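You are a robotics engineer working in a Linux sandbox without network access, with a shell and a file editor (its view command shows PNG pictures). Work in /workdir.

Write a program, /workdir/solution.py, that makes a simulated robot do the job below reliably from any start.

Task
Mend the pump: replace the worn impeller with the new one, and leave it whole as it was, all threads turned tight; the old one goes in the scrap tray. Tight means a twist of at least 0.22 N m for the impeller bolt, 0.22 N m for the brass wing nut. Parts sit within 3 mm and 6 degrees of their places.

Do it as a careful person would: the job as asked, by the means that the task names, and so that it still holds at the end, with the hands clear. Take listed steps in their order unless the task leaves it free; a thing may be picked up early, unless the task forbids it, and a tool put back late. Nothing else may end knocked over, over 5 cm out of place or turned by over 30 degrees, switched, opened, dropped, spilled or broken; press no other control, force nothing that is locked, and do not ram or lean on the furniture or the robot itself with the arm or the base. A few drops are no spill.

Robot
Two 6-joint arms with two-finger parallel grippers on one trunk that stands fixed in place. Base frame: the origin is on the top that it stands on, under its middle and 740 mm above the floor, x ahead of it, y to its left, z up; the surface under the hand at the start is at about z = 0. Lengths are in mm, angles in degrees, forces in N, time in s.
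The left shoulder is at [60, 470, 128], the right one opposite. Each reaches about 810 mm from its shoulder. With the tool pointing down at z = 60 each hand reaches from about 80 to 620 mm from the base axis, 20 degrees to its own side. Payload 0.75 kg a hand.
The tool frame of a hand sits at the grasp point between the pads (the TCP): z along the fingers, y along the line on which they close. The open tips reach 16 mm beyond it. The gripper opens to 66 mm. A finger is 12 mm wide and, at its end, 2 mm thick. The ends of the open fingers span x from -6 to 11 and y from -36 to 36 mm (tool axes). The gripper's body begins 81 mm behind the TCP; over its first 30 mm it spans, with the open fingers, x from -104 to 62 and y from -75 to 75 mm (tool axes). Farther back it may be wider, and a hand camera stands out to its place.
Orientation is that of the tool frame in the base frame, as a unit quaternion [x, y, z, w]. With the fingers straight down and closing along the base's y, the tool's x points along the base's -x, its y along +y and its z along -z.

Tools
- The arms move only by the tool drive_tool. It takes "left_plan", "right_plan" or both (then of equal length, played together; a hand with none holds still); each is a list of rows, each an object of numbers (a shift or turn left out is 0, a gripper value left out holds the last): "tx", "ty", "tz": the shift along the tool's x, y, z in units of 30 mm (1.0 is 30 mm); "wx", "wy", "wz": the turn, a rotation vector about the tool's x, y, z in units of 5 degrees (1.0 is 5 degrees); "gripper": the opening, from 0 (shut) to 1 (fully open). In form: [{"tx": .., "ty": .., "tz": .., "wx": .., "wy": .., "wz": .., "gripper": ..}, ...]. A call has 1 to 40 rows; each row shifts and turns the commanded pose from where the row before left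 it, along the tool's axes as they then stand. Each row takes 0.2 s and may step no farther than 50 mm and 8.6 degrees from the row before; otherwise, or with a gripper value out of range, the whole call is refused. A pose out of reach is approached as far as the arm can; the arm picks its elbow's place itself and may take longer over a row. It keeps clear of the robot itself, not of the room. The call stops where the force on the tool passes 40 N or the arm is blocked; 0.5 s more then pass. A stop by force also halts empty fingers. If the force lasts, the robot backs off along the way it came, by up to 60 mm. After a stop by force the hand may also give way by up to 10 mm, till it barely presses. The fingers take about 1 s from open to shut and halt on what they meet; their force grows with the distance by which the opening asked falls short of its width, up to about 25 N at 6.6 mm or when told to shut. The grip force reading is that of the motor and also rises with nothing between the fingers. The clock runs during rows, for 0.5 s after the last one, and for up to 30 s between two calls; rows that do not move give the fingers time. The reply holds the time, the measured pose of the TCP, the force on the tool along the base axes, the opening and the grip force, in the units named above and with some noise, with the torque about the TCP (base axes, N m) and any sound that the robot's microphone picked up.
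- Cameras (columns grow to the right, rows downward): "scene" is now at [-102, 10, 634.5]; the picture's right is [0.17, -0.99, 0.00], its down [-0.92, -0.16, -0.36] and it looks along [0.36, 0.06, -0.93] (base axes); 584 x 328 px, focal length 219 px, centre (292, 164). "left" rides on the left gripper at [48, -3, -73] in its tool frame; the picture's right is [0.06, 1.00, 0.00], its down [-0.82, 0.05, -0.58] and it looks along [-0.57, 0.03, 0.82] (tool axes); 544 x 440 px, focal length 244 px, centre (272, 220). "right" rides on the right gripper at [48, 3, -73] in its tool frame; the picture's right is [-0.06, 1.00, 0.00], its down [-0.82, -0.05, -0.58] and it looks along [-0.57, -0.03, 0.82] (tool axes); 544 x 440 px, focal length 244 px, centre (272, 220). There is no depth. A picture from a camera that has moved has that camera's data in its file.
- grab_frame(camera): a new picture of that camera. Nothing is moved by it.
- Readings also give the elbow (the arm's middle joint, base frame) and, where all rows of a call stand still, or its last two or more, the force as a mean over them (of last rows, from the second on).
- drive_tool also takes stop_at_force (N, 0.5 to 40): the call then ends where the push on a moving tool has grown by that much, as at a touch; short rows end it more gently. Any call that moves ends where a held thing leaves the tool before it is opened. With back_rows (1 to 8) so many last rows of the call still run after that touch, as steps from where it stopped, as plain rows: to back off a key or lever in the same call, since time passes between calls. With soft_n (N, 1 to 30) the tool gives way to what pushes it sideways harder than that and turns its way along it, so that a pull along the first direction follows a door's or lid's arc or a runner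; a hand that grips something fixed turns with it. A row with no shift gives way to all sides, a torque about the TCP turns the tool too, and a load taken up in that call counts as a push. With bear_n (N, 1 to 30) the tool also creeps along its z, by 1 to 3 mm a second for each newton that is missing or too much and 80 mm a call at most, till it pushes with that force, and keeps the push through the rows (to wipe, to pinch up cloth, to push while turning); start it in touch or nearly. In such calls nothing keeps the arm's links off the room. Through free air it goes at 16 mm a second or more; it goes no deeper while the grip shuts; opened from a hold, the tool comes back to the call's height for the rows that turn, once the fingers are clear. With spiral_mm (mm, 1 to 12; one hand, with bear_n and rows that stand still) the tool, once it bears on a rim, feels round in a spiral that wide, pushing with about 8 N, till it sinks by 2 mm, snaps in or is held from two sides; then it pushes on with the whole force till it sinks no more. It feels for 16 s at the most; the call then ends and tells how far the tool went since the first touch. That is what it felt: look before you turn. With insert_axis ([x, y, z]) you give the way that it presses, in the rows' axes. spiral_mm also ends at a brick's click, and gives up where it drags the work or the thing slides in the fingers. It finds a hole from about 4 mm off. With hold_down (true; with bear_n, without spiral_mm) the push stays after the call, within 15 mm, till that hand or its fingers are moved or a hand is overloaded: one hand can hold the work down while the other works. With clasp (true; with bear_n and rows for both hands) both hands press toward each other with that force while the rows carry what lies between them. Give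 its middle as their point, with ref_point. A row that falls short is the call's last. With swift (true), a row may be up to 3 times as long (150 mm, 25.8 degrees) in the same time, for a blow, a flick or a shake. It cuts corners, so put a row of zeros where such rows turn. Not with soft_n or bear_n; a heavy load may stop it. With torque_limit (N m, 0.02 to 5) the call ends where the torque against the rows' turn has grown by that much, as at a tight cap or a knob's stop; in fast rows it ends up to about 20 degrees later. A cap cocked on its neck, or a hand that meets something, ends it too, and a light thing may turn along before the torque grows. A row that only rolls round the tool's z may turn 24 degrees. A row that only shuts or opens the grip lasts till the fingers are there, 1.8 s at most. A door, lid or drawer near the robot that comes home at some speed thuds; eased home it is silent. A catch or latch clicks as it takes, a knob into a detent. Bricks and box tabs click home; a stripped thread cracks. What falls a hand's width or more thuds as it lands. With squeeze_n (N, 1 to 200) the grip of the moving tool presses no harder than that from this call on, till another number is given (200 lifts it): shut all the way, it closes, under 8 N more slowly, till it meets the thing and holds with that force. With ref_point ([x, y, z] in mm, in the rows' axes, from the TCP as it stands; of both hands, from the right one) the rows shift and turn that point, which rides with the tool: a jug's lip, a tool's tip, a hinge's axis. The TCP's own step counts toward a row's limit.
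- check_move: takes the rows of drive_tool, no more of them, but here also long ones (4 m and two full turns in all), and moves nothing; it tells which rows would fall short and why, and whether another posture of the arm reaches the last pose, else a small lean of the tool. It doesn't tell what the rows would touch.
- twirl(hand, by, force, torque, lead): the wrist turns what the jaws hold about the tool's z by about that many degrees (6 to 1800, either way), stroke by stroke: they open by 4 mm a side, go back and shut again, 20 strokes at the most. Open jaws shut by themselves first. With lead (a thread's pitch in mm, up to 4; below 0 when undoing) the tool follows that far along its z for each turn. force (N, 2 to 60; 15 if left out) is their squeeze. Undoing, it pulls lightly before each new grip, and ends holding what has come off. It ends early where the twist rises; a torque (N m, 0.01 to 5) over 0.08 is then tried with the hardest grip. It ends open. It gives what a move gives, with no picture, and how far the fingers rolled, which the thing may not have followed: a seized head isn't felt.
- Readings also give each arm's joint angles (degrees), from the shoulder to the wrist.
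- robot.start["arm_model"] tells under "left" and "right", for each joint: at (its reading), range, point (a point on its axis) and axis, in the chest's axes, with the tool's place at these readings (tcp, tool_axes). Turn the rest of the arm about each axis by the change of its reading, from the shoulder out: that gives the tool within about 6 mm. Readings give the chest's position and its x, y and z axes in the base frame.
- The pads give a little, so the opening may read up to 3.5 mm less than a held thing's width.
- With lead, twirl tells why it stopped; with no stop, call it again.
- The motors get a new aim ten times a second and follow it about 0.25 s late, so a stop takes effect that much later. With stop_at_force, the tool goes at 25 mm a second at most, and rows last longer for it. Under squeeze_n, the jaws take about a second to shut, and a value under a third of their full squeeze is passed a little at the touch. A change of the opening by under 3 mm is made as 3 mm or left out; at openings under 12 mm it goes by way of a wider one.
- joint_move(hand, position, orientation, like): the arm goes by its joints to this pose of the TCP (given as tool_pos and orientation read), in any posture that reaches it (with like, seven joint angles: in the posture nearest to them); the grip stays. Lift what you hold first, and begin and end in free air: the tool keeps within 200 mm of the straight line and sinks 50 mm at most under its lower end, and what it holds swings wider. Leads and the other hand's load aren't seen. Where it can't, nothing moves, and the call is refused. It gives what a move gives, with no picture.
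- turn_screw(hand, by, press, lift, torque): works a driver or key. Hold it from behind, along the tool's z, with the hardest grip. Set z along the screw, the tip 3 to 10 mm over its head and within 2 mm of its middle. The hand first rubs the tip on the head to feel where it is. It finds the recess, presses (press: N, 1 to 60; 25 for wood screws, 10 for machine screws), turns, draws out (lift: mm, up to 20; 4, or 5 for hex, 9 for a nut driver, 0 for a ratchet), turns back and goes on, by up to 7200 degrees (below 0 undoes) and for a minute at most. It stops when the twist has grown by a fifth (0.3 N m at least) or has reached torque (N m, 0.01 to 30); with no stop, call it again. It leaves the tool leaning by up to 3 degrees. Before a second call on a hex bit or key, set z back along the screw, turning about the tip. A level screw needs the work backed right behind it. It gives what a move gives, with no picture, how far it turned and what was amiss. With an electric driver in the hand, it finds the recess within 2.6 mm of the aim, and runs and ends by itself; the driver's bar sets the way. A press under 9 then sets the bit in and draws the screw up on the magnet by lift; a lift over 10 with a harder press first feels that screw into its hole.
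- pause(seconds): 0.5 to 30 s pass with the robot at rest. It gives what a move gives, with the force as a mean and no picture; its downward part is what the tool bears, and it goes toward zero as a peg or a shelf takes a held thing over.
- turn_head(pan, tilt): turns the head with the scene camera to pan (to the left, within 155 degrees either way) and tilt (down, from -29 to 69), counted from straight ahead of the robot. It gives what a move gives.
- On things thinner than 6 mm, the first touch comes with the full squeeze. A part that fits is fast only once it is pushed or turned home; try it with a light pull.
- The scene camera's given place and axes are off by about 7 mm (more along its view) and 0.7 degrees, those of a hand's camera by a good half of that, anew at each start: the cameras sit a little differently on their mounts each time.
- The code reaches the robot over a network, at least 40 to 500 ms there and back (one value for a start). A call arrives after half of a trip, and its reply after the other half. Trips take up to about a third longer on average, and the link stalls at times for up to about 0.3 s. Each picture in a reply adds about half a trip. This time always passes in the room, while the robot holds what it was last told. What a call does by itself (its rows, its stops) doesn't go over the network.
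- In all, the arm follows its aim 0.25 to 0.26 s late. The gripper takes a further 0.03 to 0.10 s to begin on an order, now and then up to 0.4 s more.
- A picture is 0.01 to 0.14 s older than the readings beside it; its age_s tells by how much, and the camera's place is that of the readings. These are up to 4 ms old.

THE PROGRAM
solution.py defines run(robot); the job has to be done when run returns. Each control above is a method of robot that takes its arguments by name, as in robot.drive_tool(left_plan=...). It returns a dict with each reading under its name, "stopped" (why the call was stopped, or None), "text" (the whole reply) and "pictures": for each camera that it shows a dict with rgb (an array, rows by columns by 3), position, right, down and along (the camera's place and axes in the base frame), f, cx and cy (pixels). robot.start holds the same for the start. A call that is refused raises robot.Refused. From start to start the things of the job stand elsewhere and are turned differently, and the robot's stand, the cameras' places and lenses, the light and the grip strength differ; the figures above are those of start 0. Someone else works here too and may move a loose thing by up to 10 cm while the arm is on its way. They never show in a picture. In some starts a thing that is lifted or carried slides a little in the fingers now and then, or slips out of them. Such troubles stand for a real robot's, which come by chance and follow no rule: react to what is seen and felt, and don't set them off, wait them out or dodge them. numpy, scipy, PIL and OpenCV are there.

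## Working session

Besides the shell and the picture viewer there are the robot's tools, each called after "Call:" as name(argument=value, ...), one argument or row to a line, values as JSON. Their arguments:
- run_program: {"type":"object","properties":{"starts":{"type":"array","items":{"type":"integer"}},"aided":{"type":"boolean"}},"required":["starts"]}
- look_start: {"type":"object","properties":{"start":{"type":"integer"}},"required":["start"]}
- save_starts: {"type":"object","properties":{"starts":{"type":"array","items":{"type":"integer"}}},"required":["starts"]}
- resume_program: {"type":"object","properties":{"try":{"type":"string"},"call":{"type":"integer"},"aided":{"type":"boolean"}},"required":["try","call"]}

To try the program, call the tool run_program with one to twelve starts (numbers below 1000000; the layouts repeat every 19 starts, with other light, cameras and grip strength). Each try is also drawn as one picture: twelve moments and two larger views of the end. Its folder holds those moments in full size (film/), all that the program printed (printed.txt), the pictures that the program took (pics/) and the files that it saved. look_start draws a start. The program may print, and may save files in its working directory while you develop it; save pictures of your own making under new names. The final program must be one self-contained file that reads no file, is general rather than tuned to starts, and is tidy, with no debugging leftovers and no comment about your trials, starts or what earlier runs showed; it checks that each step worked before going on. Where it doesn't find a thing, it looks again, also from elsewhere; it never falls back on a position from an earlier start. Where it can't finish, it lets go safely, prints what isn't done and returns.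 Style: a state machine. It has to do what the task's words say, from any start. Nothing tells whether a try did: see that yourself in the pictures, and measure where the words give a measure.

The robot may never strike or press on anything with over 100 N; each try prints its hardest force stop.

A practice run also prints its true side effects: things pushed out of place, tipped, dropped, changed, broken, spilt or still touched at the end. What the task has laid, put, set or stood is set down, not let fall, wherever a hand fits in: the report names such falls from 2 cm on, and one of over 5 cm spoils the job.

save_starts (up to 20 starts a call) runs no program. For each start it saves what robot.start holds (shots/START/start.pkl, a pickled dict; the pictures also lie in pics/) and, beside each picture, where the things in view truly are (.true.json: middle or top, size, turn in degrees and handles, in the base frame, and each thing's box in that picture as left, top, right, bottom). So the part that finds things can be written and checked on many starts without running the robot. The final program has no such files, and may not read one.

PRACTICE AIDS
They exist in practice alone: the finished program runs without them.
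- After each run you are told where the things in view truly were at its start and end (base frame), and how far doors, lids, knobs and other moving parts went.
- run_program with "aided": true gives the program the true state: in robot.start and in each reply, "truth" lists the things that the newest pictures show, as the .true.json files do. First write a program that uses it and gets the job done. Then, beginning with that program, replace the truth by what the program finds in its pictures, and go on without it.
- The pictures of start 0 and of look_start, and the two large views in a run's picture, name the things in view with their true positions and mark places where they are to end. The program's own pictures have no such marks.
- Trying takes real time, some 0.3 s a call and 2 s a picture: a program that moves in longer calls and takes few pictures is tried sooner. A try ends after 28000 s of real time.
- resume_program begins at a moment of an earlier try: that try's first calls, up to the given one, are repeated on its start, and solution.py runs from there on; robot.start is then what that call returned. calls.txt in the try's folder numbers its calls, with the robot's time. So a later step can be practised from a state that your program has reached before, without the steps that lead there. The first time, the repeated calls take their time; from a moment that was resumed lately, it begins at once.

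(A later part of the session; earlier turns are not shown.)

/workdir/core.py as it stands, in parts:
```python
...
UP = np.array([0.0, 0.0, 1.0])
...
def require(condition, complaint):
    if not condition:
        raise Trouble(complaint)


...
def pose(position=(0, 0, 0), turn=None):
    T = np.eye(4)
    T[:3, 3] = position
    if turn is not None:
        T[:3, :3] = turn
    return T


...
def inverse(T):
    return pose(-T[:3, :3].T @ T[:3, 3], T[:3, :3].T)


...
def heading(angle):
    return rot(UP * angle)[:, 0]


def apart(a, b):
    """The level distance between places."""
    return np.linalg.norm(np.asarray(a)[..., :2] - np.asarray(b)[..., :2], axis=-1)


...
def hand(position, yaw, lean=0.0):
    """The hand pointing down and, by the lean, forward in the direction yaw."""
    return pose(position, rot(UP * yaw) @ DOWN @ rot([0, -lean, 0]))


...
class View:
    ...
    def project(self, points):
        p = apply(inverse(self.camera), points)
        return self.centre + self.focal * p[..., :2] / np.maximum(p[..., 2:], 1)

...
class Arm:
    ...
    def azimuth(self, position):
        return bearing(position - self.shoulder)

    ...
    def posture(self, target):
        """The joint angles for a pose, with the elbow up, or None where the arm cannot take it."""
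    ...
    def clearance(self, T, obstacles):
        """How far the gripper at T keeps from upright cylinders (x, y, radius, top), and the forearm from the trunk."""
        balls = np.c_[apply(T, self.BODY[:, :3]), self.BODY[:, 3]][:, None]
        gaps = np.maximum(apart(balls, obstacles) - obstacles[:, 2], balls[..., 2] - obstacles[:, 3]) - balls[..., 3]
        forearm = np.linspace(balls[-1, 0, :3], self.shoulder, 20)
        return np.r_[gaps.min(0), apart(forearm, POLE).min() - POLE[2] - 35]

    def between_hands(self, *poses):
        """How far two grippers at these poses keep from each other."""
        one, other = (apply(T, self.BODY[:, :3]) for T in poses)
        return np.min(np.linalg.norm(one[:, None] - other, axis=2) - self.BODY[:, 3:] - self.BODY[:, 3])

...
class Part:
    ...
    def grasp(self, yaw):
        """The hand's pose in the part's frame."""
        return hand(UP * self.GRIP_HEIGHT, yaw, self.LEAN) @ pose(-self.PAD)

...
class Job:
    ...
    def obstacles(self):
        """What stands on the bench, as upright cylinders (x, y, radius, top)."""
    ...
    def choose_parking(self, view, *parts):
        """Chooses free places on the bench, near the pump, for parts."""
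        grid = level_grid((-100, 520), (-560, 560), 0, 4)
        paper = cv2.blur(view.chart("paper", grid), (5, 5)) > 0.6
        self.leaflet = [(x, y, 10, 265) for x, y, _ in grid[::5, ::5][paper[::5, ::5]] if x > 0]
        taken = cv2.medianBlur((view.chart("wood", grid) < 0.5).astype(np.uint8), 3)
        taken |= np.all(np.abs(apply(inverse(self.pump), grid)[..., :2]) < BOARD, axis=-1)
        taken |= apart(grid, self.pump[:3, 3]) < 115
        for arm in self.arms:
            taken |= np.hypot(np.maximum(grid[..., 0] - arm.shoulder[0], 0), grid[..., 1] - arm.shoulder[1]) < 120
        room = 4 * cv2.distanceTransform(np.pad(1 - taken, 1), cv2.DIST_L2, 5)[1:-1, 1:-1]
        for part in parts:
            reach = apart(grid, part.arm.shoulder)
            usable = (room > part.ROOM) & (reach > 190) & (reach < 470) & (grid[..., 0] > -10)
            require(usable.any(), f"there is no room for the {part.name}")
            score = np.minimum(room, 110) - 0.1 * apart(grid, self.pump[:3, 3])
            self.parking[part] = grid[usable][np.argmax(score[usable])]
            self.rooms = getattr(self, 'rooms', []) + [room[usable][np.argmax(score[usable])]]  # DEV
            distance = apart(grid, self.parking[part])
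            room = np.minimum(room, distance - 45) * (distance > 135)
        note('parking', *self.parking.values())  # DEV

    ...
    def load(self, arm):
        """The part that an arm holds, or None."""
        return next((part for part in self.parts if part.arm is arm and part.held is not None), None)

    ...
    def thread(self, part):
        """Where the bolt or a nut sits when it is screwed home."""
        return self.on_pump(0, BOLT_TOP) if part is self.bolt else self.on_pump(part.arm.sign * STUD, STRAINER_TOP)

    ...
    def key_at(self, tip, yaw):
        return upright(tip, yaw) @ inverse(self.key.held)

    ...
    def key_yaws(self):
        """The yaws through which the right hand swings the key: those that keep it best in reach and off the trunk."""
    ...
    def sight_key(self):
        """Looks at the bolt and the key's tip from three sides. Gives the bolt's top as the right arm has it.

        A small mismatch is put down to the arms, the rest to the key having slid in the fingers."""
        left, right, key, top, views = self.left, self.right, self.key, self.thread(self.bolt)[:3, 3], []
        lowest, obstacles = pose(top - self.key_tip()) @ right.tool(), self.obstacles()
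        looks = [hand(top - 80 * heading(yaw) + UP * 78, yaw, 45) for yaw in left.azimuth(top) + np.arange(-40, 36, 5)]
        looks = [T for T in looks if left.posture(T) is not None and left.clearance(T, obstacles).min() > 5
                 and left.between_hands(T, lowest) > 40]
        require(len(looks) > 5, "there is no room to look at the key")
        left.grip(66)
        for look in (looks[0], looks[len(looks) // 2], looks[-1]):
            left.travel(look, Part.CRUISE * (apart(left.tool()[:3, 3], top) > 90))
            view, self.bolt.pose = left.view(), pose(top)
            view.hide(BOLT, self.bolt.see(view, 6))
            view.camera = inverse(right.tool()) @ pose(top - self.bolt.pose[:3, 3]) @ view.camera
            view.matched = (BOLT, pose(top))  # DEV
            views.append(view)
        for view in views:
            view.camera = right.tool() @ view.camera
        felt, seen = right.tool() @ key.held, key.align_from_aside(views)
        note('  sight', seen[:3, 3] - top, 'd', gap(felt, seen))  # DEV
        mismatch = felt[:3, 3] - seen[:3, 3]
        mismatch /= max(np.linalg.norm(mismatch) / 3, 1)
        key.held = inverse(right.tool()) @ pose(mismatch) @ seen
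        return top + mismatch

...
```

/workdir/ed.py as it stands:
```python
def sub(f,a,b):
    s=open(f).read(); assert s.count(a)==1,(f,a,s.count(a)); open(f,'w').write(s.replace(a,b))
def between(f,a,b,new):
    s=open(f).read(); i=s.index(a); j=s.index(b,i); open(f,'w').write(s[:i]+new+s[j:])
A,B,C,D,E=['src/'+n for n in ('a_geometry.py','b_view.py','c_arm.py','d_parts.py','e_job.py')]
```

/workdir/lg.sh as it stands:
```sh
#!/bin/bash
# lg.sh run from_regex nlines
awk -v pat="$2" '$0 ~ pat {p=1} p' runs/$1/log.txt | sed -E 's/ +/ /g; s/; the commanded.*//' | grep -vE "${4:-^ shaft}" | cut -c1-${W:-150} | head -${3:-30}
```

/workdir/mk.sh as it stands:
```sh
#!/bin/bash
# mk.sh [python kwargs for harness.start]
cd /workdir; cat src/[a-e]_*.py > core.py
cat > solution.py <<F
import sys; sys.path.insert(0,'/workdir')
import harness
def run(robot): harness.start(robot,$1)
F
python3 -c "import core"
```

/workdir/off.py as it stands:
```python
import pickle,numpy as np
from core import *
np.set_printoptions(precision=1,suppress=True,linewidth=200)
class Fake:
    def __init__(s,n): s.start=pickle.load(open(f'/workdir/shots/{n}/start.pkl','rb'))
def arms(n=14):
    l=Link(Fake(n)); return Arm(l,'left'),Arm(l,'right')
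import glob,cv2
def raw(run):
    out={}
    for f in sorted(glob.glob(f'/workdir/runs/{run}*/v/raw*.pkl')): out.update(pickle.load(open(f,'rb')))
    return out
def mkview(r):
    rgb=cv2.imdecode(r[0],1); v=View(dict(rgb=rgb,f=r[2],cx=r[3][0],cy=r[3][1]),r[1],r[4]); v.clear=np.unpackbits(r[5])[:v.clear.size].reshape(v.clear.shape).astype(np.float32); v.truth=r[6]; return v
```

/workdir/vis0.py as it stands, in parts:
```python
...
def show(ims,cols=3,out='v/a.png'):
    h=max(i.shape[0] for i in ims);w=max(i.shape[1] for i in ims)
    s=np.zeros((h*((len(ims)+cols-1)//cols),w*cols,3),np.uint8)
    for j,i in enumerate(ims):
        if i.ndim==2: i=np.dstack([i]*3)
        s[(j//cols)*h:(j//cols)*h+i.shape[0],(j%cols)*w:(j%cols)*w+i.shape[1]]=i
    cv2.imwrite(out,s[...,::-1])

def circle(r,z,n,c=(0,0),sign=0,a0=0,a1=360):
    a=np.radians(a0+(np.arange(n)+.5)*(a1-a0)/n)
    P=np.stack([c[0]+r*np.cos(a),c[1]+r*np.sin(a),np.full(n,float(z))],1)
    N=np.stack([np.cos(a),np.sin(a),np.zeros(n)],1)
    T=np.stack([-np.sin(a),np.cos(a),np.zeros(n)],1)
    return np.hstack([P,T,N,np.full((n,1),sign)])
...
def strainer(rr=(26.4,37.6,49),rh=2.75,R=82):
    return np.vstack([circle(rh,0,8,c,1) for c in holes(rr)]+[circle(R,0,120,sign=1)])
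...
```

Call:
run_program(
  starts=[203,208,212,213,214,215,216,217,218,219,220,221],
)

```text
start 203: the program ran to its end; ended at 1920 s after 1422 calls; force stops 0; side effects: none; picture: runs/066_start203/film.png
truly, at the start (base frame, mm): new impeller middle [125.0, -81.0, 10.0], turned 170.0 degrees; pump strainer middle [190.0, 100.0, 134.0], turned -90.0 degrees; brass wing nut middle [190.0, 162.0, 154.0], turned -90.0 degrees; brass wing nut middle [190.0, 38.0, 154.0], turned -90.0 degrees; worn impeller middle [190.0, 100.0, 108.0], turned -90.0 degrees; scrap tray top [158.0, -238.0, 4.0], turned 73.0 degrees; leaflet middle [493.0, 228.0, 133.0], turned -88.0 degrees; yellow hex key middle [259.0, -136.0, 62.0], turned 0.0 degrees; scrap tray middle [158.0, -238.0, 15.0], turned -107.0 degrees
truly, at the end (base frame, mm): new impeller middle [190.0, 100.0, 108.0], turned -149.0 degrees; pump strainer middle [191.0, 100.0, 134.0], turned -90.0 degrees; brass wing nut middle [190.0, 162.0, 154.0], turned -147.0 degrees; brass wing nut middle [190.0, 38.0, 154.0], turned 93.0 degrees; worn impeller middle [155.0, -234.0, 14.0], turned -121.0 degrees; scrap tray top [158.0, -237.0, 4.0], turned 73.0 degrees; yellow hex key middle [261.0, -137.0, 62.0], turned 2.0 degrees; scrap tray middle [158.0, -237.0, 15.0], turned -107.0 degrees; leaflet middle [493.0, 228.0, 133.0], turned -88.0 degrees
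The pump is mended.

start 208: the program ran to its end; ended at 2188 s after 1446 calls; force stops 0; side effects: none; picture: runs/066_start208/film.png
truly, at the start (base frame, mm): new impeller middle [45.0, -115.0, 10.0], turned 78.0 degrees; pump strainer middle [190.0, 50.0, 134.0], turned -90.0 degrees; brass wing nut middle [190.0, 112.0, 154.0], turned -90.0 degrees; brass wing nut middle [190.0, -12.0, 154.0], turned -90.0 degrees; worn impeller middle [190.0, 50.0, 108.0], turned -90.0 degrees; scrap tray top [71.0, -260.0, 4.0], turned 83.0 degrees; yellow hex key middle [259.0, -186.0, 62.0], turned 0.0 degrees; leaflet middle [425.0, 265.0, 133.0], turned -92.0 degrees; scrap tray middle [71.0, -260.0, 15.0], turned -97.0 degrees
truly, at the end (base frame, mm): new impeller middle [190.0, 50.0, 108.0], turned 91.0 degrees; pump strainer middle [191.0, 49.0, 134.0], turned -90.0 degrees; brass wing nut middle [190.0, 112.0, 154.0], turned -145.0 degrees; brass wing nut middle [190.0, -12.0, 154.0], turned 117.0 degrees; worn impeller middle [70.0, -257.0, 14.0], turned -144.0 degrees; scrap tray top [71.0, -260.0, 4.0], turned 83.0 degrees; yellow hex key middle [261.0, -183.0, 62.0], turned 2.0 degrees; leaflet middle [425.0, 265.0, 133.0], turned -92.0 degrees; scrap tray middle [71.0, -260.0, 15.0], turned -97.0 degrees
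The pump is mended.

start 212: the program ran to its end; ended at 1712 s after 1361 calls; force stops 0; side effects: none; picture: runs/066_start212/film.png
truly, at the start (base frame, mm): new impeller middle [77.0, -139.0, 10.0], turned -162.0 degrees; pump strainer middle [190.0, 50.0, 134.0], turned -90.0 degrees; brass wing nut middle [190.0, 112.0, 154.0], turned -90.0 degrees; brass wing nut middle [190.0, -12.0, 154.0], turned -90.0 degrees; worn impeller middle [190.0, 50.0, 108.0], turned -90.0 degrees; scrap tray top [119.0, -295.0, 4.0], turned 72.0 degrees; yellow hex key middle [259.0, -186.0, 62.0], turned 0.0 degrees; leaflet middle [477.0, 157.0, 133.0], turned -101.0 degrees; scrap tray middle [119.0, -295.0, 15.0], turned -108.0 degrees
truly, at the end (base frame, mm): new impeller middle [190.0, 50.0, 108.0], turned -151.0 degrees; pump strainer middle [191.0, 50.0, 134.0], turned -90.0 degrees; brass wing nut middle [190.0, 112.0, 154.0], turned -145.0 degrees; brass wing nut middle [190.0, -12.0, 154.0], turned 112.0 degrees; worn impeller middle [117.0, -293.0, 14.0], turned -8.0 degrees; scrap tray top [119.0, -295.0, 4.0], turned 72.0 degrees; yellow hex key middle [262.0, -186.0, 62.0], turned 1.0 degrees; scrap tray middle [119.0, -295.0, 15.0], turned -108.0 degrees; leaflet middle [477.0, 157.0, 133.0], turned -101.0 degrees
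start_nut: the hand does not get down to the right wing nut
start_nut: the hand does not get down to the right wing nut
The pump is mended.

start 213: the program ran to its end; ended at 1849 s after 1383 calls; force stops 0; side effects: none; picture: runs/066_start213/film.png
truly, at the start (base frame, mm): new impeller middle [-2.0, -249.0, 10.0], turned 113.0 degrees; pump strainer middle [190.0, 50.0, 134.0], turned -90.0 degrees; brass wing nut middle [190.0, 112.0, 154.0], turned -90.0 degrees; brass wing nut middle [190.0, -12.0, 154.0], turned -90.0 degrees; worn impeller middle [190.0, 50.0, 108.0], turned -90.0 degrees; scrap tray top [176.0, -297.0, 4.0], turned 122.0 degrees; yellow hex key middle [259.0, -186.0, 62.0], turned 0.0 degrees; scrap tray middle [176.0, -297.0, 15.0], turned -58.0 degrees; leaflet middle [445.0, 312.0, 133.0], turned -105.0 degrees
truly, at the end (base frame, mm): new impeller middle [190.0, 50.0, 108.0], turned 91.0 degrees; pump strainer middle [191.0, 49.0, 134.0], turned -90.0 degrees; brass wing nut middle [190.0, 112.0, 154.0], turned -146.0 degrees; brass wing nut middle [190.0, -12.0, 154.0], turned 112.0 degrees; worn impeller middle [181.0, -296.0, 14.0], turned -91.0 degrees; scrap tray top [176.0, -297.0, 4.0], turned 122.0 degrees; yellow hex key middle [262.0, -187.0, 62.0], turned -2.0 degrees; leaflet middle [445.0, 312.0, 133.0], turned -105.0 degrees; scrap tray middle [176.0, -297.0, 15.0], turned -58.0 degrees
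The pump is mended.

start 214: the program ran to its end; ended at 2227 s after 1428 calls; force stops 0; side effects: none; picture: runs/066_start214/film.png
truly, at the start (base frame, mm): new impeller middle [134.0, -127.0, 10.0], turned -117.0 degrees; pump strainer middle [190.0, 50.0, 134.0], turned -90.0 degrees; brass wing nut middle [190.0, 112.0, 154.0], turned -90.0 degrees; brass wing nut middle [190.0, -12.0, 154.0], turned -90.0 degrees; worn impeller middle [190.0, 50.0, 108.0], turned -90.0 degrees; scrap tray top [79.0, -277.0, 4.0], turned 99.0 degrees; yellow hex key middle [259.0, -186.0, 62.0], turned 0.0 degrees; leaflet middle [459.0, 279.0, 133.0], turned -81.0 degrees; scrap tray middle [79.0, -277.0, 15.0], turned -81.0 degrees
truly, at the end (base frame, mm): new impeller middle [190.0, 50.0, 108.0], turned 31.0 degrees; pump strainer middle [190.0, 49.0, 134.0], turned -90.0 degrees; brass wing nut middle [190.0, 112.0, 154.0], turned -144.0 degrees; brass wing nut middle [190.0, -12.0, 154.0], turned 110.0 degrees; worn impeller middle [90.0, -264.0, 14.0], turned -69.0 degrees; scrap tray top [79.0, -277.0, 4.0], turned 99.0 degrees; yellow hex key middle [262.0, -185.0, 62.0], turned 1.0 degrees; leaflet middle [459.0, 279.0, 133.0], turned -81.0 degrees; scrap tray middle [79.0, -277.0, 15.0], turned -81.0 degrees
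The pump is mended.

start 215: the program ran to its end; ended at 1818 s after 1470 calls; force stops 0; side effects: none; picture: runs/066_start215/film.png
truly, at the start (base frame, mm): new impeller middle [95.0, -118.0, 10.0], turned -115.0 degrees; pump strainer middle [190.0, 50.0, 134.0], turned -90.0 degrees; brass wing nut middle [190.0, 112.0, 154.0], turned -90.0 degrees; brass wing nut middle [190.0, -12.0, 154.0], turned -90.0 degrees; worn impeller middle [190.0, 50.0, 108.0], turned -90.0 degrees; scrap tray top [146.0, -283.0, 4.0], turned 86.0 degrees; yellow hex key middle [259.0, -186.0, 62.0], turned 0.0 degrees; leaflet middle [478.0, 278.0, 133.0], turned -101.0 degrees; scrap tray middle [146.0, -283.0, 15.0], turned -94.0 degrees
truly, at the end (base frame, mm): new impeller middle [190.0, 50.0, 108.0], turned -91.0 degrees; pump strainer middle [191.0, 50.0, 134.0], turned -90.0 degrees; brass wing nut middle [190.0, 112.0, 154.0], turned -147.0 degrees; brass wing nut middle [190.0, -12.0, 154.0], turned 105.0 degrees; worn impeller middle [146.0, -280.0, 14.0], turned -169.0 degrees; scrap tray top [146.0, -283.0, 4.0], turned 86.0 degrees; yellow hex key middle [262.0, -186.0, 62.0], turned 3.0 degrees; scrap tray middle [146.0, -283.0, 15.0], turned -94.0 degrees; leaflet middle [478.0, 278.0, 133.0], turned -101.0 degrees
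The pump is mended.

start 216: the program ran to its end; ended at 2166 s after 1537 calls; force stops 0; side effects: none; picture: runs/066_start216/film.png
truly, at the start (base frame, mm): new impeller middle [143.0, -105.0, 10.0], turned -17.0 degrees; pump strainer middle [190.0, 50.0, 134.0], turned -90.0 degrees; brass wing nut middle [190.0, 112.0, 154.0], turned -90.0 degrees; brass wing nut middle [190.0, -12.0, 154.0], turned -90.0 degrees; worn impeller middle [190.0, 50.0, 108.0], turned -90.0 degrees; scrap tray top [52.0, -256.0, 4.0], turned 84.0 degrees; yellow hex key middle [259.0, -186.0, 62.0], turned 0.0 degrees; scrap tray middle [52.0, -256.0, 15.0], turned -96.0 degrees; leaflet middle [478.0, 335.0, 133.0], turned -94.0 degrees
truly, at the end (base frame, mm): new impeller middle [190.0, 50.0, 108.0], turned 30.0 degrees; pump strainer middle [191.0, 49.0, 134.0], turned -90.0 degrees; brass wing nut middle [190.0, 112.0, 154.0], turned -140.0 degrees; brass wing nut middle [190.0, -12.0, 154.0], turned 109.0 degrees; worn impeller middle [56.0, -254.0, 14.0], turned -59.0 degrees; scrap tray top [52.0, -256.0, 4.0], turned 84.0 degrees; yellow hex key middle [261.0, -186.0, 62.0], turned -1.0 degrees; leaflet middle [478.0, 335.0, 133.0], turned -94.0 degrees; scrap tray middle [52.0, -256.0, 15.0], turned -96.0 degrees
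The pump is mended.

start 217: the program ran to its end; ended at 1688 s after 1346 calls; force stops 0; side effects: none; picture: runs/066_start217/film.png
truly, at the start (base frame, mm): new impeller middle [145.0, -41.0, 10.0], turned -141.0 degrees; pump strainer middle [140.0, 100.0, 134.0], turned -90.0 degrees; brass wing nut middle [140.0, 162.0, 154.0], turned -90.0 degrees; brass wing nut middle [140.0, 38.0, 154.0], turned -90.0 degrees; worn impeller middle [140.0, 100.0, 108.0], turned -90.0 degrees; scrap tray top [84.0, -267.0, 4.0], turned 91.0 degrees; leaflet middle [382.0, 430.0, 133.0], turned -100.0 degrees; yellow hex key middle [209.0, -136.0, 62.0], turned 0.0 degrees; scrap tray middle [84.0, -267.0, 15.0], turned -89.0 degrees
truly, at the end (base frame, mm): new impeller middle [140.0, 100.0, 108.0], turned -90.0 degrees; pump strainer middle [140.0, 99.0, 134.0], turned -90.0 degrees; brass wing nut middle [140.0, 162.0, 154.0], turned -159.0 degrees; brass wing nut middle [140.0, 38.0, 154.0], turned 120.0 degrees; worn impeller middle [82.0, -259.0, 14.0], turned -152.0 degrees; scrap tray top [84.0, -266.0, 4.0], turned 91.0 degrees; leaflet middle [382.0, 430.0, 133.0], turned -100.0 degrees; yellow hex key middle [211.0, -138.0, 62.0], turned 1.0 degrees; scrap tray middle [84.0, -266.0, 15.0], turned -89.0 degrees
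The pump is mended.

start 218: the program ran to its end; ended at 1768 s after 1303 calls; force stops 0; side effects: none; picture: runs/066_start218/film.png
truly, at the start (base frame, mm): new impeller middle [122.0, -126.0, 10.0], turned 54.0 degrees; pump strainer middle [190.0, 50.0, 134.0], turned -90.0 degrees; brass wing nut middle [190.0, 112.0, 154.0], turned -90.0 degrees; brass wing nut middle [190.0, -12.0, 154.0], turned -90.0 degrees; worn impeller middle [190.0, 50.0, 108.0], turned -90.0 degrees; scrap tray top [214.0, -297.0, 4.0], turned 88.0 degrees; yellow hex key middle [259.0, -186.0, 62.0], turned 0.0 degrees; leaflet middle [459.0, 231.0, 133.0], turned -97.0 degrees; scrap tray middle [214.0, -297.0, 15.0], turned -92.0 degrees
truly, at the end (base frame, mm): new impeller middle [190.0, 50.0, 108.0], turned 90.0 degrees; pump strainer middle [191.0, 49.0, 134.0], turned -90.0 degrees; brass wing nut middle [190.0, 112.0, 154.0], turned -143.0 degrees; brass wing nut middle [190.0, -12.0, 154.0], turned 111.0 degrees; worn impeller middle [217.0, -298.0, 14.0], turned -138.0 degrees; scrap tray top [214.0, -297.0, 4.0], turned 88.0 degrees; yellow hex key middle [263.0, -185.0, 62.0], turned -2.0 degrees; scrap tray middle [214.0, -297.0, 15.0], turned -92.0 degrees; leaflet middle [459.0, 231.0, 133.0], turned -97.0 degrees
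The pump is mended.

start 219: the program ran to its end; ended at 2042 s after 1397 calls; force stops 0; side effects: none; picture: runs/066_start219/film.png
truly, at the start (base frame, mm): new impeller middle [97.0, -123.0, 10.0], turned -63.0 degrees; pump strainer middle [190.0, 50.0, 134.0], turned -90.0 degrees; brass wing nut middle [190.0, 112.0, 154.0], turned -90.0 degrees; brass wing nut middle [190.0, -12.0, 154.0], turned -90.0 degrees; worn impeller middle [190.0, 50.0, 108.0], turned -90.0 degrees; scrap tray top [138.0, -297.0, 4.0], turned 70.0 degrees; yellow hex key middle [259.0, -186.0, 62.0], turned 0.0 degrees; scrap tray middle [138.0, -297.0, 15.0], turned -110.0 degrees; leaflet middle [463.0, 338.0, 133.0], turned -85.0 degrees
truly, at the end (base frame, mm): new impeller middle [190.0, 50.0, 108.0], turned -91.0 degrees; pump strainer middle [190.0, 49.0, 134.0], turned -90.0 degrees; brass wing nut middle [190.0, 112.0, 154.0], turned -144.0 degrees; brass wing nut middle [190.0, -12.0, 154.0], turned 96.0 degrees; worn impeller middle [135.0, -295.0, 14.0], turned -24.0 degrees; scrap tray top [138.0, -296.0, 4.0], turned 70.0 degrees; yellow hex key middle [260.0, -184.0, 62.0], turned 3.0 degrees; leaflet middle [463.0, 338.0, 133.0], turned -85.0 degrees; scrap tray middle [138.0, -296.0, 15.0], turned -110.0 degrees
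seat_new_impeller: the new impeller is not where it was expected
seat_new_impeller: the new impeller is not where it was expected
The pump is mended.

start 220: the program ran to its end; ended at 1078 s after 807 calls; force stops 0; side effects: none; picture: runs/066_start220/film.png
truly, at the start (base frame, mm): new impeller middle [96.0, -108.0, 10.0], turned 118.0 degrees; pump strainer middle [190.0, 50.0, 134.0], turned -90.0 degrees; brass wing nut middle [190.0, 112.0, 154.0], turned -90.0 degrees; brass wing nut middle [190.0, -12.0, 154.0], turned -90.0 degrees; worn impeller middle [190.0, 50.0, 108.0], turned -90.0 degrees; scrap tray top [55.0, -256.0, 4.0], turned 81.0 degrees; yellow hex key middle [259.0, -186.0, 62.0], turned 0.0 degrees; leaflet middle [381.0, 390.0, 133.0], turned -98.0 degrees; scrap tray middle [55.0, -256.0, 15.0], turned -99.0 degrees
truly, at the end (base frame, mm): new impeller middle [96.0, -108.0, 10.0], turned 118.0 degrees; pump strainer middle [55.0, 242.0, 26.0], turned -90.0 degrees; impeller bolt middle [190.0, 50.0, 120.0], turned -67.0 degrees; brass wing nut middle [181.0, 298.0, 12.0], turned 77.0 degrees; brass wing nut middle [240.0, -332.0, 12.0], turned 2.0 degrees; worn impeller middle [190.0, 50.0, 108.0], turned -90.0 degrees; scrap tray top [55.0, -256.0, 4.0], turned 81.0 degrees; leaflet middle [381.0, 390.0, 133.0], turned -98.0 degrees; yellow hex key middle [262.0, -185.0, 62.0], turned 2.0 degrees; scrap tray middle [55.0, -256.0, 15.0], turned -99.0 degrees
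turn_bolt: there is no room to look at the key
turn_bolt: there is no room to look at the key
turn_bolt: there is no room to look at the key
turn_bolt: there is no room to look at the key
Not done: scrap the worn impeller, seat the new impeller, tighten the impeller bolt, seat the strainer, tighten the left wing nut, tighten the right wing nut

start 221: the program ran to its end; ended at 1795 s after 1432 calls; force stops 0; side effects: none; picture: runs/066_start221/film.png
truly, at the start (base frame, mm): new impeller middle [66.0, -118.0, 10.0], turned -50.0 degrees; pump strainer middle [190.0, 50.0, 134.0], turned -90.0 degrees; brass wing nut middle [190.0, 112.0, 154.0], turned -90.0 degrees; brass wing nut middle [190.0, -12.0, 154.0], turned -90.0 degrees; worn impeller middle [190.0, 50.0, 108.0], turned -90.0 degrees; scrap tray top [109.0, -264.0, 4.0], turned 78.0 degrees; yellow hex key middle [259.0, -186.0, 62.0], turned 0.0 degrees; leaflet middle [440.0, 198.0, 133.0], turned -87.0 degrees; scrap tray middle [109.0, -264.0, 15.0], turned -102.0 degrees
truly, at the end (base frame, mm): new impeller middle [190.0, 50.0, 108.0], turned -30.0 degrees; pump strainer middle [190.0, 50.0, 134.0], turned -91.0 degrees; brass wing nut middle [190.0, 112.0, 154.0], turned -145.0 degrees; brass wing nut middle [190.0, -12.0, 154.0], turned 82.0 degrees; worn impeller middle [104.0, -263.0, 14.0], turned -75.0 degrees; scrap tray top [108.0, -263.0, 4.0], turned 78.0 degrees; yellow hex key middle [261.0, -187.0, 62.0], turned -2.0 degrees; scrap tray middle [108.0, -263.0, 15.0], turned -102.0 degrees; leaflet middle [440.0, 198.0, 133.0], turned -87.0 degrees
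The pump is mended.
```

```bash
cd /workdir; ls runs | tail -14 | tr '\n' ' '; echo; W=170 ./lg.sh 066_start220 "== take_key" 60 | grep -v "^ best" | head -50
```

```text
064_start211 065_start79 066_start203 066_start208 066_start212 066_start213 066_start214 066_start215 066_start216 066_start217 066_start218 066_start219 066_start220 066_start221 
== take_key call 323 t 485.9
 see hex key [ 260.27 -189.59 6.02] -1 0.2 d [-7.28 -6.23 2.02] 1.31
 see hex key [ 260.19 -189.64 6.42] -1 0.2 d [-0.08 -0.05 0.4 ] 1.31
 glide 14 6.5 6.5 [[0.2, 0.8, 0.1, 0.1, -0.2], [0.8, 0.4, -0.0, -0.1, 0.3], [3.3, 2.6, 1.2, 1.0, 0.2]]
 glide 21 8.6 10.0 [[0.6, 0.7, 0.6, 0.0, -0.1], [-1.4, -1.9, -0.4, -0.4, -0.5], [-12.3, -9.4, -6.6, -3.1, -0.1]]
== turn_bolt call 362 t 522.8
 see hex key [ 263.62 -188.78 95.51] -1 2.5 d [2.91 1.47 0.42] 1.19
 slid 1.1
 glide 4 7.0 7.5 [[0.3, 1.7, 1.1, 0.9], [2.2, 2.2, 1.7, 0.2], [6.6, 6.0, 1.2, -0.8]]
 see impeller bolt [197.09 46.55 131.03] 0 0.0 d [ 1.11 -1.21 0.03] 1.28
 see impeller bolt [197.75 45.61 131.03] 0 0.0 d [ 1.78 -2.14 0.03] 1.33
 see impeller bolt [197.7 45.32 131.02] 0 0.0 d [ 1.72 -2.43 0.02] 1.34
 sight [ 2.35 2.2 17.4 ] d [ 1.64 2.51 -1.47 -0.4 -0.02 -0. ]
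 glide 3 6.7 6.6 [[2.7, 2.5, 2.1], [-1.7, -1.6, -1.3], [3.4, 1.1, -0.6]]
TROUBLE Trouble('there is no room to look at the key')
== turn_bolt call 378 t 551.8
 glide 5 9.9 11.7 [[0.0, -1.3, -0.1, -0.6, -0.3], [0.0, -0.1, -0.1, -0.3, -0.4], [-12.0, -12.6, -6.3, -2.2, 3.3]]
 see hex key [ 260.67 -196.41 82.94] -2 1.5 d [ 0.42 -1.85 -5.22] 1.19
 slid 4.73
 glide 5 6.9 7.1 [[-0.7, -0.9, 0.5, 2.0, 1.2], [-0.1, 0.3, 0.7, 0.8, 0.9], [6.1, 5.8, 6.0, 5.1, 0.4]]
 see impeller bolt [197.34 46.61 131.04] 0 0.0 d [ 1.36 -1.15 0.04] 1.27
 see impeller bolt [197.3 45.29 131.01] 0 0.0 d [ 1.33 -2.46 0.01] 1.36
 see impeller bolt [197.77 45.17 131.01] 0 0.0 d [ 1.79 -2.58 0.01] 1.35
 sight [ 1.36 3.03 17.77] d [ 1.53 2.3 -1.49 -0.49 -0.27 0. ]
 glide 3 7.35 7.6 [[3.3, 3.5, 1.8], [-0.5, -0.4, -0.1], [3.8, 2.9, -2.5]]
TROUBLE Trouble('there is no room to look at the key')
== turn_bolt call 405 t 600.0
 glide 5 10.8 10.8 [[0.0, -2.0, 0.5, -0.5, -0.4], [0.0, -0.4, -0.3, -0.4, -0.7], [-12.0, -12.5, -4.1, -2.2, 2.6]]
 see hex key [ 258.2 -193.42 87.61] -2 0.8 d [-0.51 -0.07 0.15] 1.19
 slid 4.68
 glide 4 7.1 7.1 [[0.0, 0.3, 2.2, 0.2], [0.4, -0.1, 0.2, -0.3], [7.4, 7.4, 7.5, -1.2]]
 see impeller bolt [197.13 45.96 131.03] 0 0.0 d [ 1.15 -1.79 0.03] 1.3
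 see impeller bolt [197.41 45.89 131.02] 0 0.0 d [ 1.43 -1.86 0.02] 1.36
 see impeller bolt [197.46 45.23 131.03] 0 0.0 d [ 1.48 -2.52 0.03] 1.35
 sight [ 1.62 2.3 16.99] d [ 1.69 2.61 -1.59 -0.26 -0.26 0. ]
 glide 3 7.5 7.5 [[2.6, 3.1, 1.9], [-1.0, -0.8, -0.5], [3.0, 3.0, -0.6]]
TROUBLE Trouble('there is no room to look at the key')
== turn_bolt call 431 t 647.0
 glide 5 10.15 11.6 [[0.0, -1.6, -0.5, -1.2, -0.7], [0.0, 0.1, 0.1, -0.1, -0.2], [-12.0, -10.3, -4.0, -1.1, 4.9]]
 see hex key [ 260. -192.65 83.19] -1 0.6 d [-0.08 0.96 -5.93] 1.18
 slid 10.84
== return_key call 443 t 666.8
 see hex key [ 260. -189.06 94.99] -2 0.3 d [ 0.16 -0.08 -0.34] 1.19
 hole [ 0.75 1.33 30. 0. -0. -0. ] 0.96
 glide 36 5.15 5.8 [[0.3, 0.2, 0.4, 0.2, 0.3], [-0.9, -1.0, -0.8, -0.9, -1.0], [-9.3, -9.8, -11.1, -12.7, -14.4]]
 glide 14 6.4 15.1 [[0.3, 0.5, 0.6, 0.7, 1.2], [0.3, 0.6, 0.5, 0.2, 0.1], [1.8, 1.2, 0.7, 0.4, 0.4]]
 see hex key [ 262.86 -195.02 5.96] -1 0.2 d [ 2.67 -5.38 -0.46] 1.27
== take_key call 501 t 722.0
 see hex key [ 263.76 -195.16 5.86] -1 0.2 d [ 0.91 -0.13 -0.1 ] 1.29
 see hex key [ 264.15 -195.65 5.83] -1 0.3 d [ 0.38 -0.5 -0.03] 1.29
```

```bash
cd /workdir && echo 219; W=170 ./lg.sh 066_start219 "== seat_new" 40 | grep -v "^ best" | head -32; echo 212; grep -n -B5 -A3 "TROUBLE" runs/066_start212/log.txt | sed -E 's/ +/ /g' | cut -c1-170 | head -30
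```

```text
219
== seat_new_impeller call 722 t 1034.5
 see new impeller [ 98.06 -125.9 1.71] -2 0.2 d [-9.05 -2.94 1.71] 2.06
 see new impeller [ 93.86 -123.7 3.38] -24 0.2 d [-4.2 2.2 1.67] 0.0
TROUBLE Trouble('the new impeller is not where it was expected')
== seat_new_impeller call 727 t 1043.0
 see new impeller [ 88.16 -134.4 5.54] 0 0.2 d [-9.9 -8.5 3.83] 0.06
 spot new impeller [197.23 -10.53 7.71] 0.32
TROUBLE Trouble('the new impeller is not where it was expected')
== seat_new_impeller call 735 t 1060.9
 spot new impeller [ 25.14 -160.77 7.71] 0.93
 see new impeller [ 14.04 -163.12 1.81] -2 0.4 d [-11.11 -2.36 0.1 ] 2.04
 see new impeller [ 14.3 -162.23 0.3 ] -2 0.7 d [ 0.27 0.89 -1.51] 2.15
 see new impeller [ 14.05 -162.31 1.52] -2 0.4 d [-0.26 -0.08 1.22] 1.89
 glide 13 5.6 13.2 [[-0.4, -0.4, 0.2, 0.6, 1.2], [-0.2, -0.1, -0.5, -0.3, -0.3], [3.0, 3.0, 1.3, 1.2, 1.1]]
 see new impeller [ 14.44 -161.46 1.48] -2 0.6 d [ 0.39 0.85 -0.03] 1.93
 glide 9 12.5 12.4 [[-3.7, -2.2, -0.9, -0.7, 0.0], [-0.3, -0.5, -0.7, -0.9, -0.8], [-12.6, -9.6, -6.3, -3.2, -0.1]]
 see new impeller [196.4 42.1 142.05] -31 0.7 d [ 0.05 0.22 -0.15] 1.95
 glide 38 4.1 11.5 [[0.5, 0.5, 0.5, 0.6, 0.7], [-0.4, -0.4, -0.4, -0.3, -0.3], [-0.5, -1.5, -1.9, -1.9, -2.0]]
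== check_new_impeller call 814 t 1156.3
 see new impeller [193.31 45.93 97.41] 89 0.7 d [ 0.75 0.94 -5.21] 2.07
== start_bolt call 817 t 1166.6
 see new impeller [193.3 47.92 98.14] 97 0.6 d [-0.26 0.45 0.14] 1.96
 see impeller bolt [193.28 47.45 172.34] -133 2.0 d [-0.07 0.05 -2.46] 1.52
 glide 23 5.0 10.4 [[-0.6, 0.4, 0.6, 0.6, 0.6], [-0.4, -0.3, -0.2, -0.2, -0.2], [1.8, 1.0, -1.4, -1.4, -1.4]]
== screw_bolt call 842 t 1193.7
 screw 12 -0.01 18.4 [ 0.26 -0.35 -0.34] 
 screw 11 -0.02 18.4 [-0.15 -0.71 0.56] 
 screw 10 -0.03 18.4 [ 0.07 -0.29 1.5 ] 
 glide 6 4.3 4.3 [[-0.5, -0.3, 0.6, 0.8, -0.0], [2.4, 1.0, 0.4, 0.1, 0.1], [1.5, 1.7, 1.5, 1.1, -0.1]]
 screw 9 -0.04 18.4 [1.25 1.02 0.41] 
 screw 8 -0.0 18.4 [1.16 1.04 0.6 ] 
 screw 7 -0.03 18.4 [0.88 0.84 0.8 ] 
212
327- see right wing nut [ 262.45 -278.57 3.24] -175 0.0 d [-0.95 0.01 -0.31] 1.37
328- best -112.03 5
329- see right wing nut [ 262.4 -278.84 3.06] -176 0.0 d [-0.05 -0.27 -0.18] 1.36
330- see right wing nut [ 262.68 -278.1 2.78] -176 0.0 d [ 0.28 0.74 -0.28] 1.34
331- glide 4 23.6 26.9 [[1.5, 3.3, 4.7, 5.4], [0.4, 0.4, 0.7, 0.2], [26.7, 25.7, 24.8, 23.8]]
332:TROUBLE Trouble('the hand does not get down to the right wing nut')
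333-== start_nut call 1188 t 1480.2
334- best -114.67 4
335- see right wing nut [ 262.49 -278.68 2.77] -176 0.0 d [-0.2 -0.59 -0.01] 1.35
336- see right wing nut [ 263.25 -277.73 2.47] -176 0.0 d [ 0.77 0.95 -0.29] 1.35
337- glide 4 25.55 30.3 [[2.0, 4.6, 6.3, 8.2], [1.4, 1.7, 1.8, 2.2], [27.5, 26.0, 25.6, 24.3]]
338:TROUBLE Trouble('the hand does not get down to the right wing nut')
339-== start_nut call 1201 t 1495.8
340- best -116.61 4
341- see right wing nut [ 262.78 -278.96 2.45] -176 0.1 d [-0.48 -1.23 -0.02] 1.36
```

```bash
cd /workdir && grep -E "parking|== park_nut|see right wing nut|best" runs/066_start212/log.txt | sed -E 's/ +/ /g' | sed -n '1,3p;10,22p' | cut -c1-150; cat > t97.py <<'E'
from off import *
import os
for d in sorted(glob.glob('runs/066_*'))+sorted(glob.glob('runs/063_*')):
    f=sorted(glob.glob(d+'/cp*_take_key.pkl'))
    if not f: continue
    job,_=pickle.load(open(f[0],'rb')); L,R=job.arms; key=job.key; top=job.thread(job.bolt)[:3,3]; key.held=inverse(key.grasp(0)); ob=job.obstacles()
    s=os.path.basename(d)[9:]+' '+str(top[:2].round())
    for way,y in (('open',job.key_yaws()[0]),('close',job.key_yaws()[-1])):
        low=job.key_at(top-UP*3,y); row=''
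        for yaw in L.azimuth(top)+np.arange(-40,36,5):
            T=hand(top-80*heading(yaw)+UP*78,yaw,45); c=L.clearance(T,ob)
            k=c.argmin(); nm='P' if k in(0,len(c)-1) else 'L' if ob[k,3]==265 else 'o'
            row+='r' if L.posture(T) is None else nm if c.min()<=5 else 'h' if L.between_hands(T,low)<=40 else '.'
        s+=' '+way+' '+row
    print(s)
E
OMP_NUM_THREADS=1 python3 t97.py
```

```text
parking [192. 276. 0.] [ 40. 232. 0.] [ 316. -356. 0.]
parking [212. 268. 0.] [ 52. 240. 0.] [ 308. -364. 0.]
 best -0.99 -90
 see right wing nut [186.33 -17.23 149.8 ] -74 0.1 d [-0.43 -0.07 0.1 ] 1.23
== park_nut call 243 t 360.3
 best -0.26 29
 see right wing nut [ 307.09 -362.79 24.9 ] -175 3.6 d [-0.07 -0.17 1.12] 1.31
 see right wing nut [ 304.79 -358.9 3.27] -176 0.0 d [-2.6 4.9 0.12] 1.35
 best -0.84 -90
 best -1.87 -90
 best -4.54 -2
 best -4.36 0
 best -4.28 0
 best -5.08 -133
 best -24.75 99
 best -1.25 75
203 [194.  97.] open ............hhhh close ................
208 [197.  47.] open ............hhhh close ................
212 [186.  46.] open .............hhh close ................
213 [187.  49.] open LL...........hhh close LL..............
214 [199.  53.] open ............hhhh close ................
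215 [198.  49.] open ............hhhh close ................
216 [188.  49.] open .............hhh close ................
217 [135. 100.] open ................ close ................
218 [191.  50.] open .............hhh close ................
219 [194.  47.] open .............hhh close ................
220 [196.  48.] open LLLLLL......hhhh close LLLLLL..........
221 [185.  49.] open .............hhh close ................
103 [135. 102.] open ................ close ................
108 [194.  98.] open ............hhhh close ................
79 [187.  46.] open .............hhh close ................
82 [198.  49.] open ............hhhh close ................
83 [186.  50.] open .............hhh close ................
84 [136. 102.] open ................ close ................
86 [193.  47.] open .............hhh close ................
87 [197.  47.] open LL.LLL......hhhh close LL.LLL..........
88 [187.  50.] open .............hhh close ................
89 [191.  97.] open ............hhhh close ................
90 [192.  50.] open .............hhh close ................
94 [199.  49.] open ............hhhh close ................
```

View /workdir/runs/066_start220/film.png

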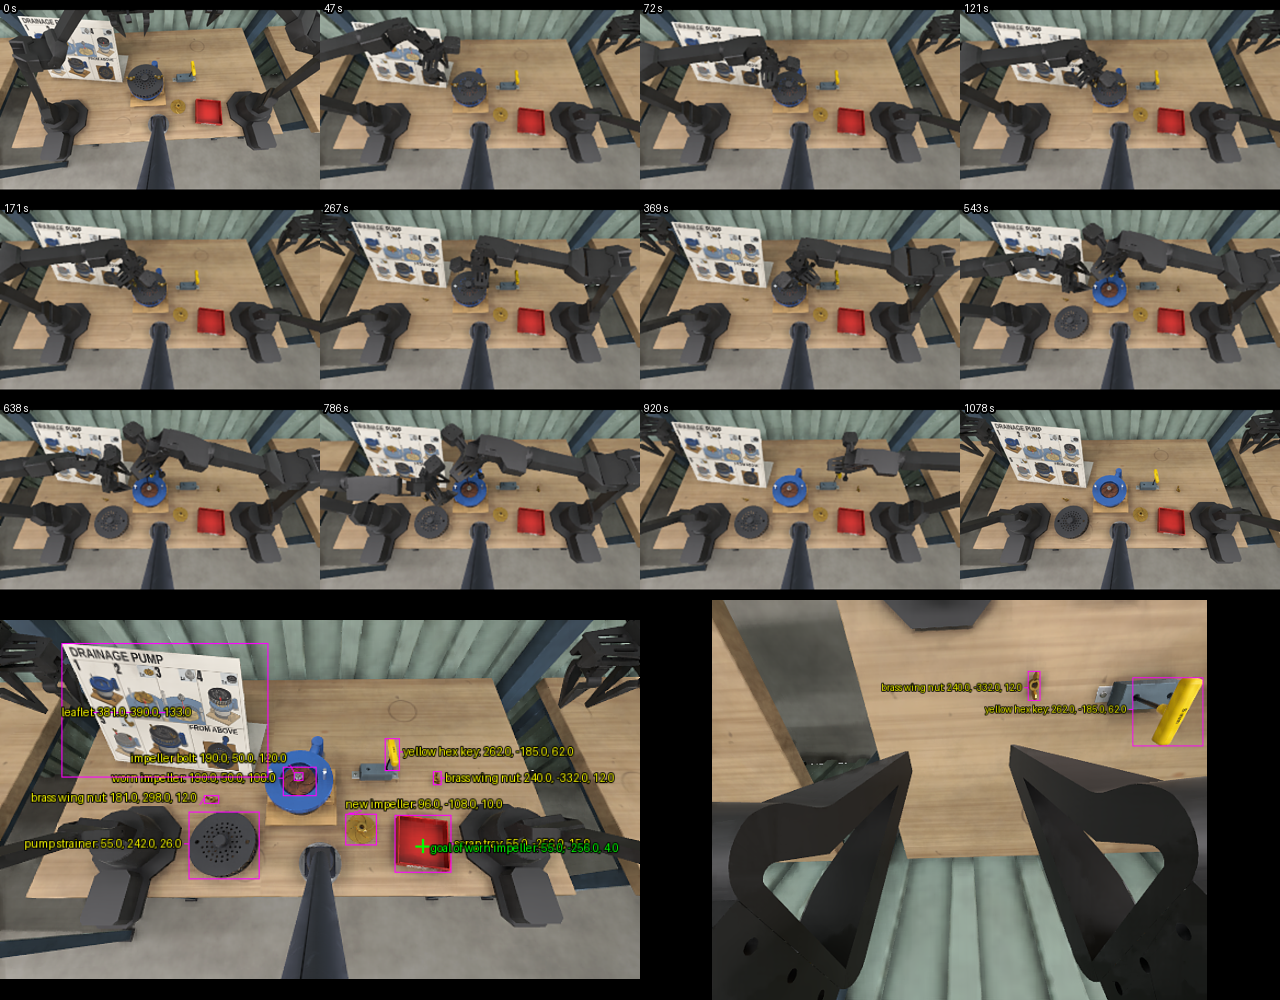

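```bash
cd /workdir && cat > e17.py <<'E'
from ed import *
sub(E,'''        self.leaflet = [(x, y, 10, 265) for x, y, _ in grid[::5, ::5][paper[::5, ::5]] if x > 0]
''','''        paper &= grid[..., 0] > 0
        behind_foot = 4 * np.cumsum(np.maximum.accumulate(paper), 0)
        pillars = np.dstack([grid[..., :2], np.full(paper.shape, 10), np.minimum(50 + 2.5 * behind_foot, 265)])
        self.leaflet = pillars[::5, ::5][paper[::5, ::5]]
''')
sub(E,'''        """Chooses free places on the bench, near the pump, for parts."""
''','''        """Notes where the leaflet leans, and chooses free places for parts: near the pump, but off the tall key."""
''')
sub(E,'''            score = np.minimum(room, 110) - 0.1 * apart(grid, self.pump[:3, 3])
''','''            score = np.minimum(room, 110) + 0.3 * np.minimum(apart(grid, self.key_home[:3, 3]), 230)
            score -= 0.1 * apart(grid, self.pump[:3, 3])
''')
sub(E,"require(len(looks) > 5, ","require(len(looks) > 3, ")
E
python3 e17.py; ./mk.sh ""; cat > t98.py <<'E'
from off import *
import os
from vis0 import show
ims=[]
for d in sorted(glob.glob('runs/066_*'))+['runs/063_start87','runs/063_start103','runs/062_start72','runs/062_start73']:
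    job,_=pickle.load(open(sorted(glob.glob(d+'/cp*_undo_nut.pkl'))[0],'rb')); n0=job.link.calls
    r=pickle.load(open(d+f'/v/raw{n0:04d}.pkl','rb')); v=mkview(r[max(r)])
    old=[p.copy() for p in job.parking.values()]; job.choose_parking(v,job.strainer,*job.nuts)
    L,R=job.arms; key=job.key; top=job.thread(job.bolt)[:3,3]; key.held=inverse(key.grasp(0)); job.strainer.pose=pose(job.parking[job.strainer]+UP*34); ob=job.obstacles()
    low=job.key_at(top-UP*3,job.key_yaws()[0]); row=''
    for yaw in L.azimuth(top)+np.arange(-40,36,5):
        T=hand(top-80*heading(yaw)+UP*78,yaw,45); c=L.clearance(T,ob)
        row+='r' if L.posture(T) is None else 'L' if c.min()<=5 else 'h' if L.between_hands(T,low)<=40 else '.'
    print(os.path.basename(d)[9:],row,old[2][:2],[p[:2].astype(int).tolist() for p in job.parking.values()],np.round(job.rooms[-3:]))
    im=v.rgb.copy()
    for p in job.parking.values(): cv2.circle(im,tuple(v.project(p).astype(int).tolist()),5,(0,255,0),2)
    for p in job.leaflet: cv2.circle(im,tuple(v.project(p[[0,1,3]]).astype(int).tolist()),1,(255,0,255),-1)
    ims.append(im[:300,60:520])
show([ims[k] for k in (2,7,10,0,14,15)],3)
E
OMP_NUM_THREADS=1 python3 t98.py
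```

```text
203 ............hhhh [ 352. -292.] [[256, 344], [36, 252], [408, -316]] [113.  97. 112.]
208 ............hhhh [ 256. -344.] [[228, 268], [64, 240], [408, -364]] [110. 110. 112.]
212 .............hhh [ 308. -364.] [[212, 268], [52, 240], [408, -372]] [110. 110. 112.]
213 .............hhh [ 100. -144.] [[188, 272], [44, 228], [408, -352]] [112. 106. 112.]
214 ............hhhh [ 288. -348.] [[200, 276], [48, 232], [408, -372]] [112. 110. 112.]
215 ............hhhh [ 356. -356.] [[236, 268], [60, 240], [408, -372]] [110. 110. 112.]
216 .............hhh [ 244. -328.] [[228, 268], [48, 240], [404, -360]] [110. 112. 116.]
217 ................ [ 272. -288.] [[-4, 264], [172, 308], [408, -248]] [ 88.  78. 112.]
218 .............hhh [  40. -244.] [[216, 272], [40, 232], [40, -244]] [110. 110. 106.]
219 .............hhh [ 340. -352.] [[228, 268], [60, 240], [404, -368]] [110. 110. 116.]
220 ............hhhh [ 248. -336.] [[60, 240], [188, 296], [404, -368]] [110.  94. 116.]
221 .............hhh [ 280. -352.] [[204, 272], [48, 240], [408, -360]] [110. 110. 112.]
87 ............hhhh [ 248. -336.] [[64, 240], [188, 300], [408, -372]] [110.  93. 112.]
103 ................ [ 276. -284.] [[-4, 264], [172, 308], [408, -248]] [ 88.  78. 112.]
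72 .............hhL [ 272. -424.] [[240, 220], [80, 204], [408, -432]] [110. 110. 112.]
73 .............hhL [ 416. -172.] [[156, 220], [32, 152], [404, -416]] [110.  96. 116.]
```

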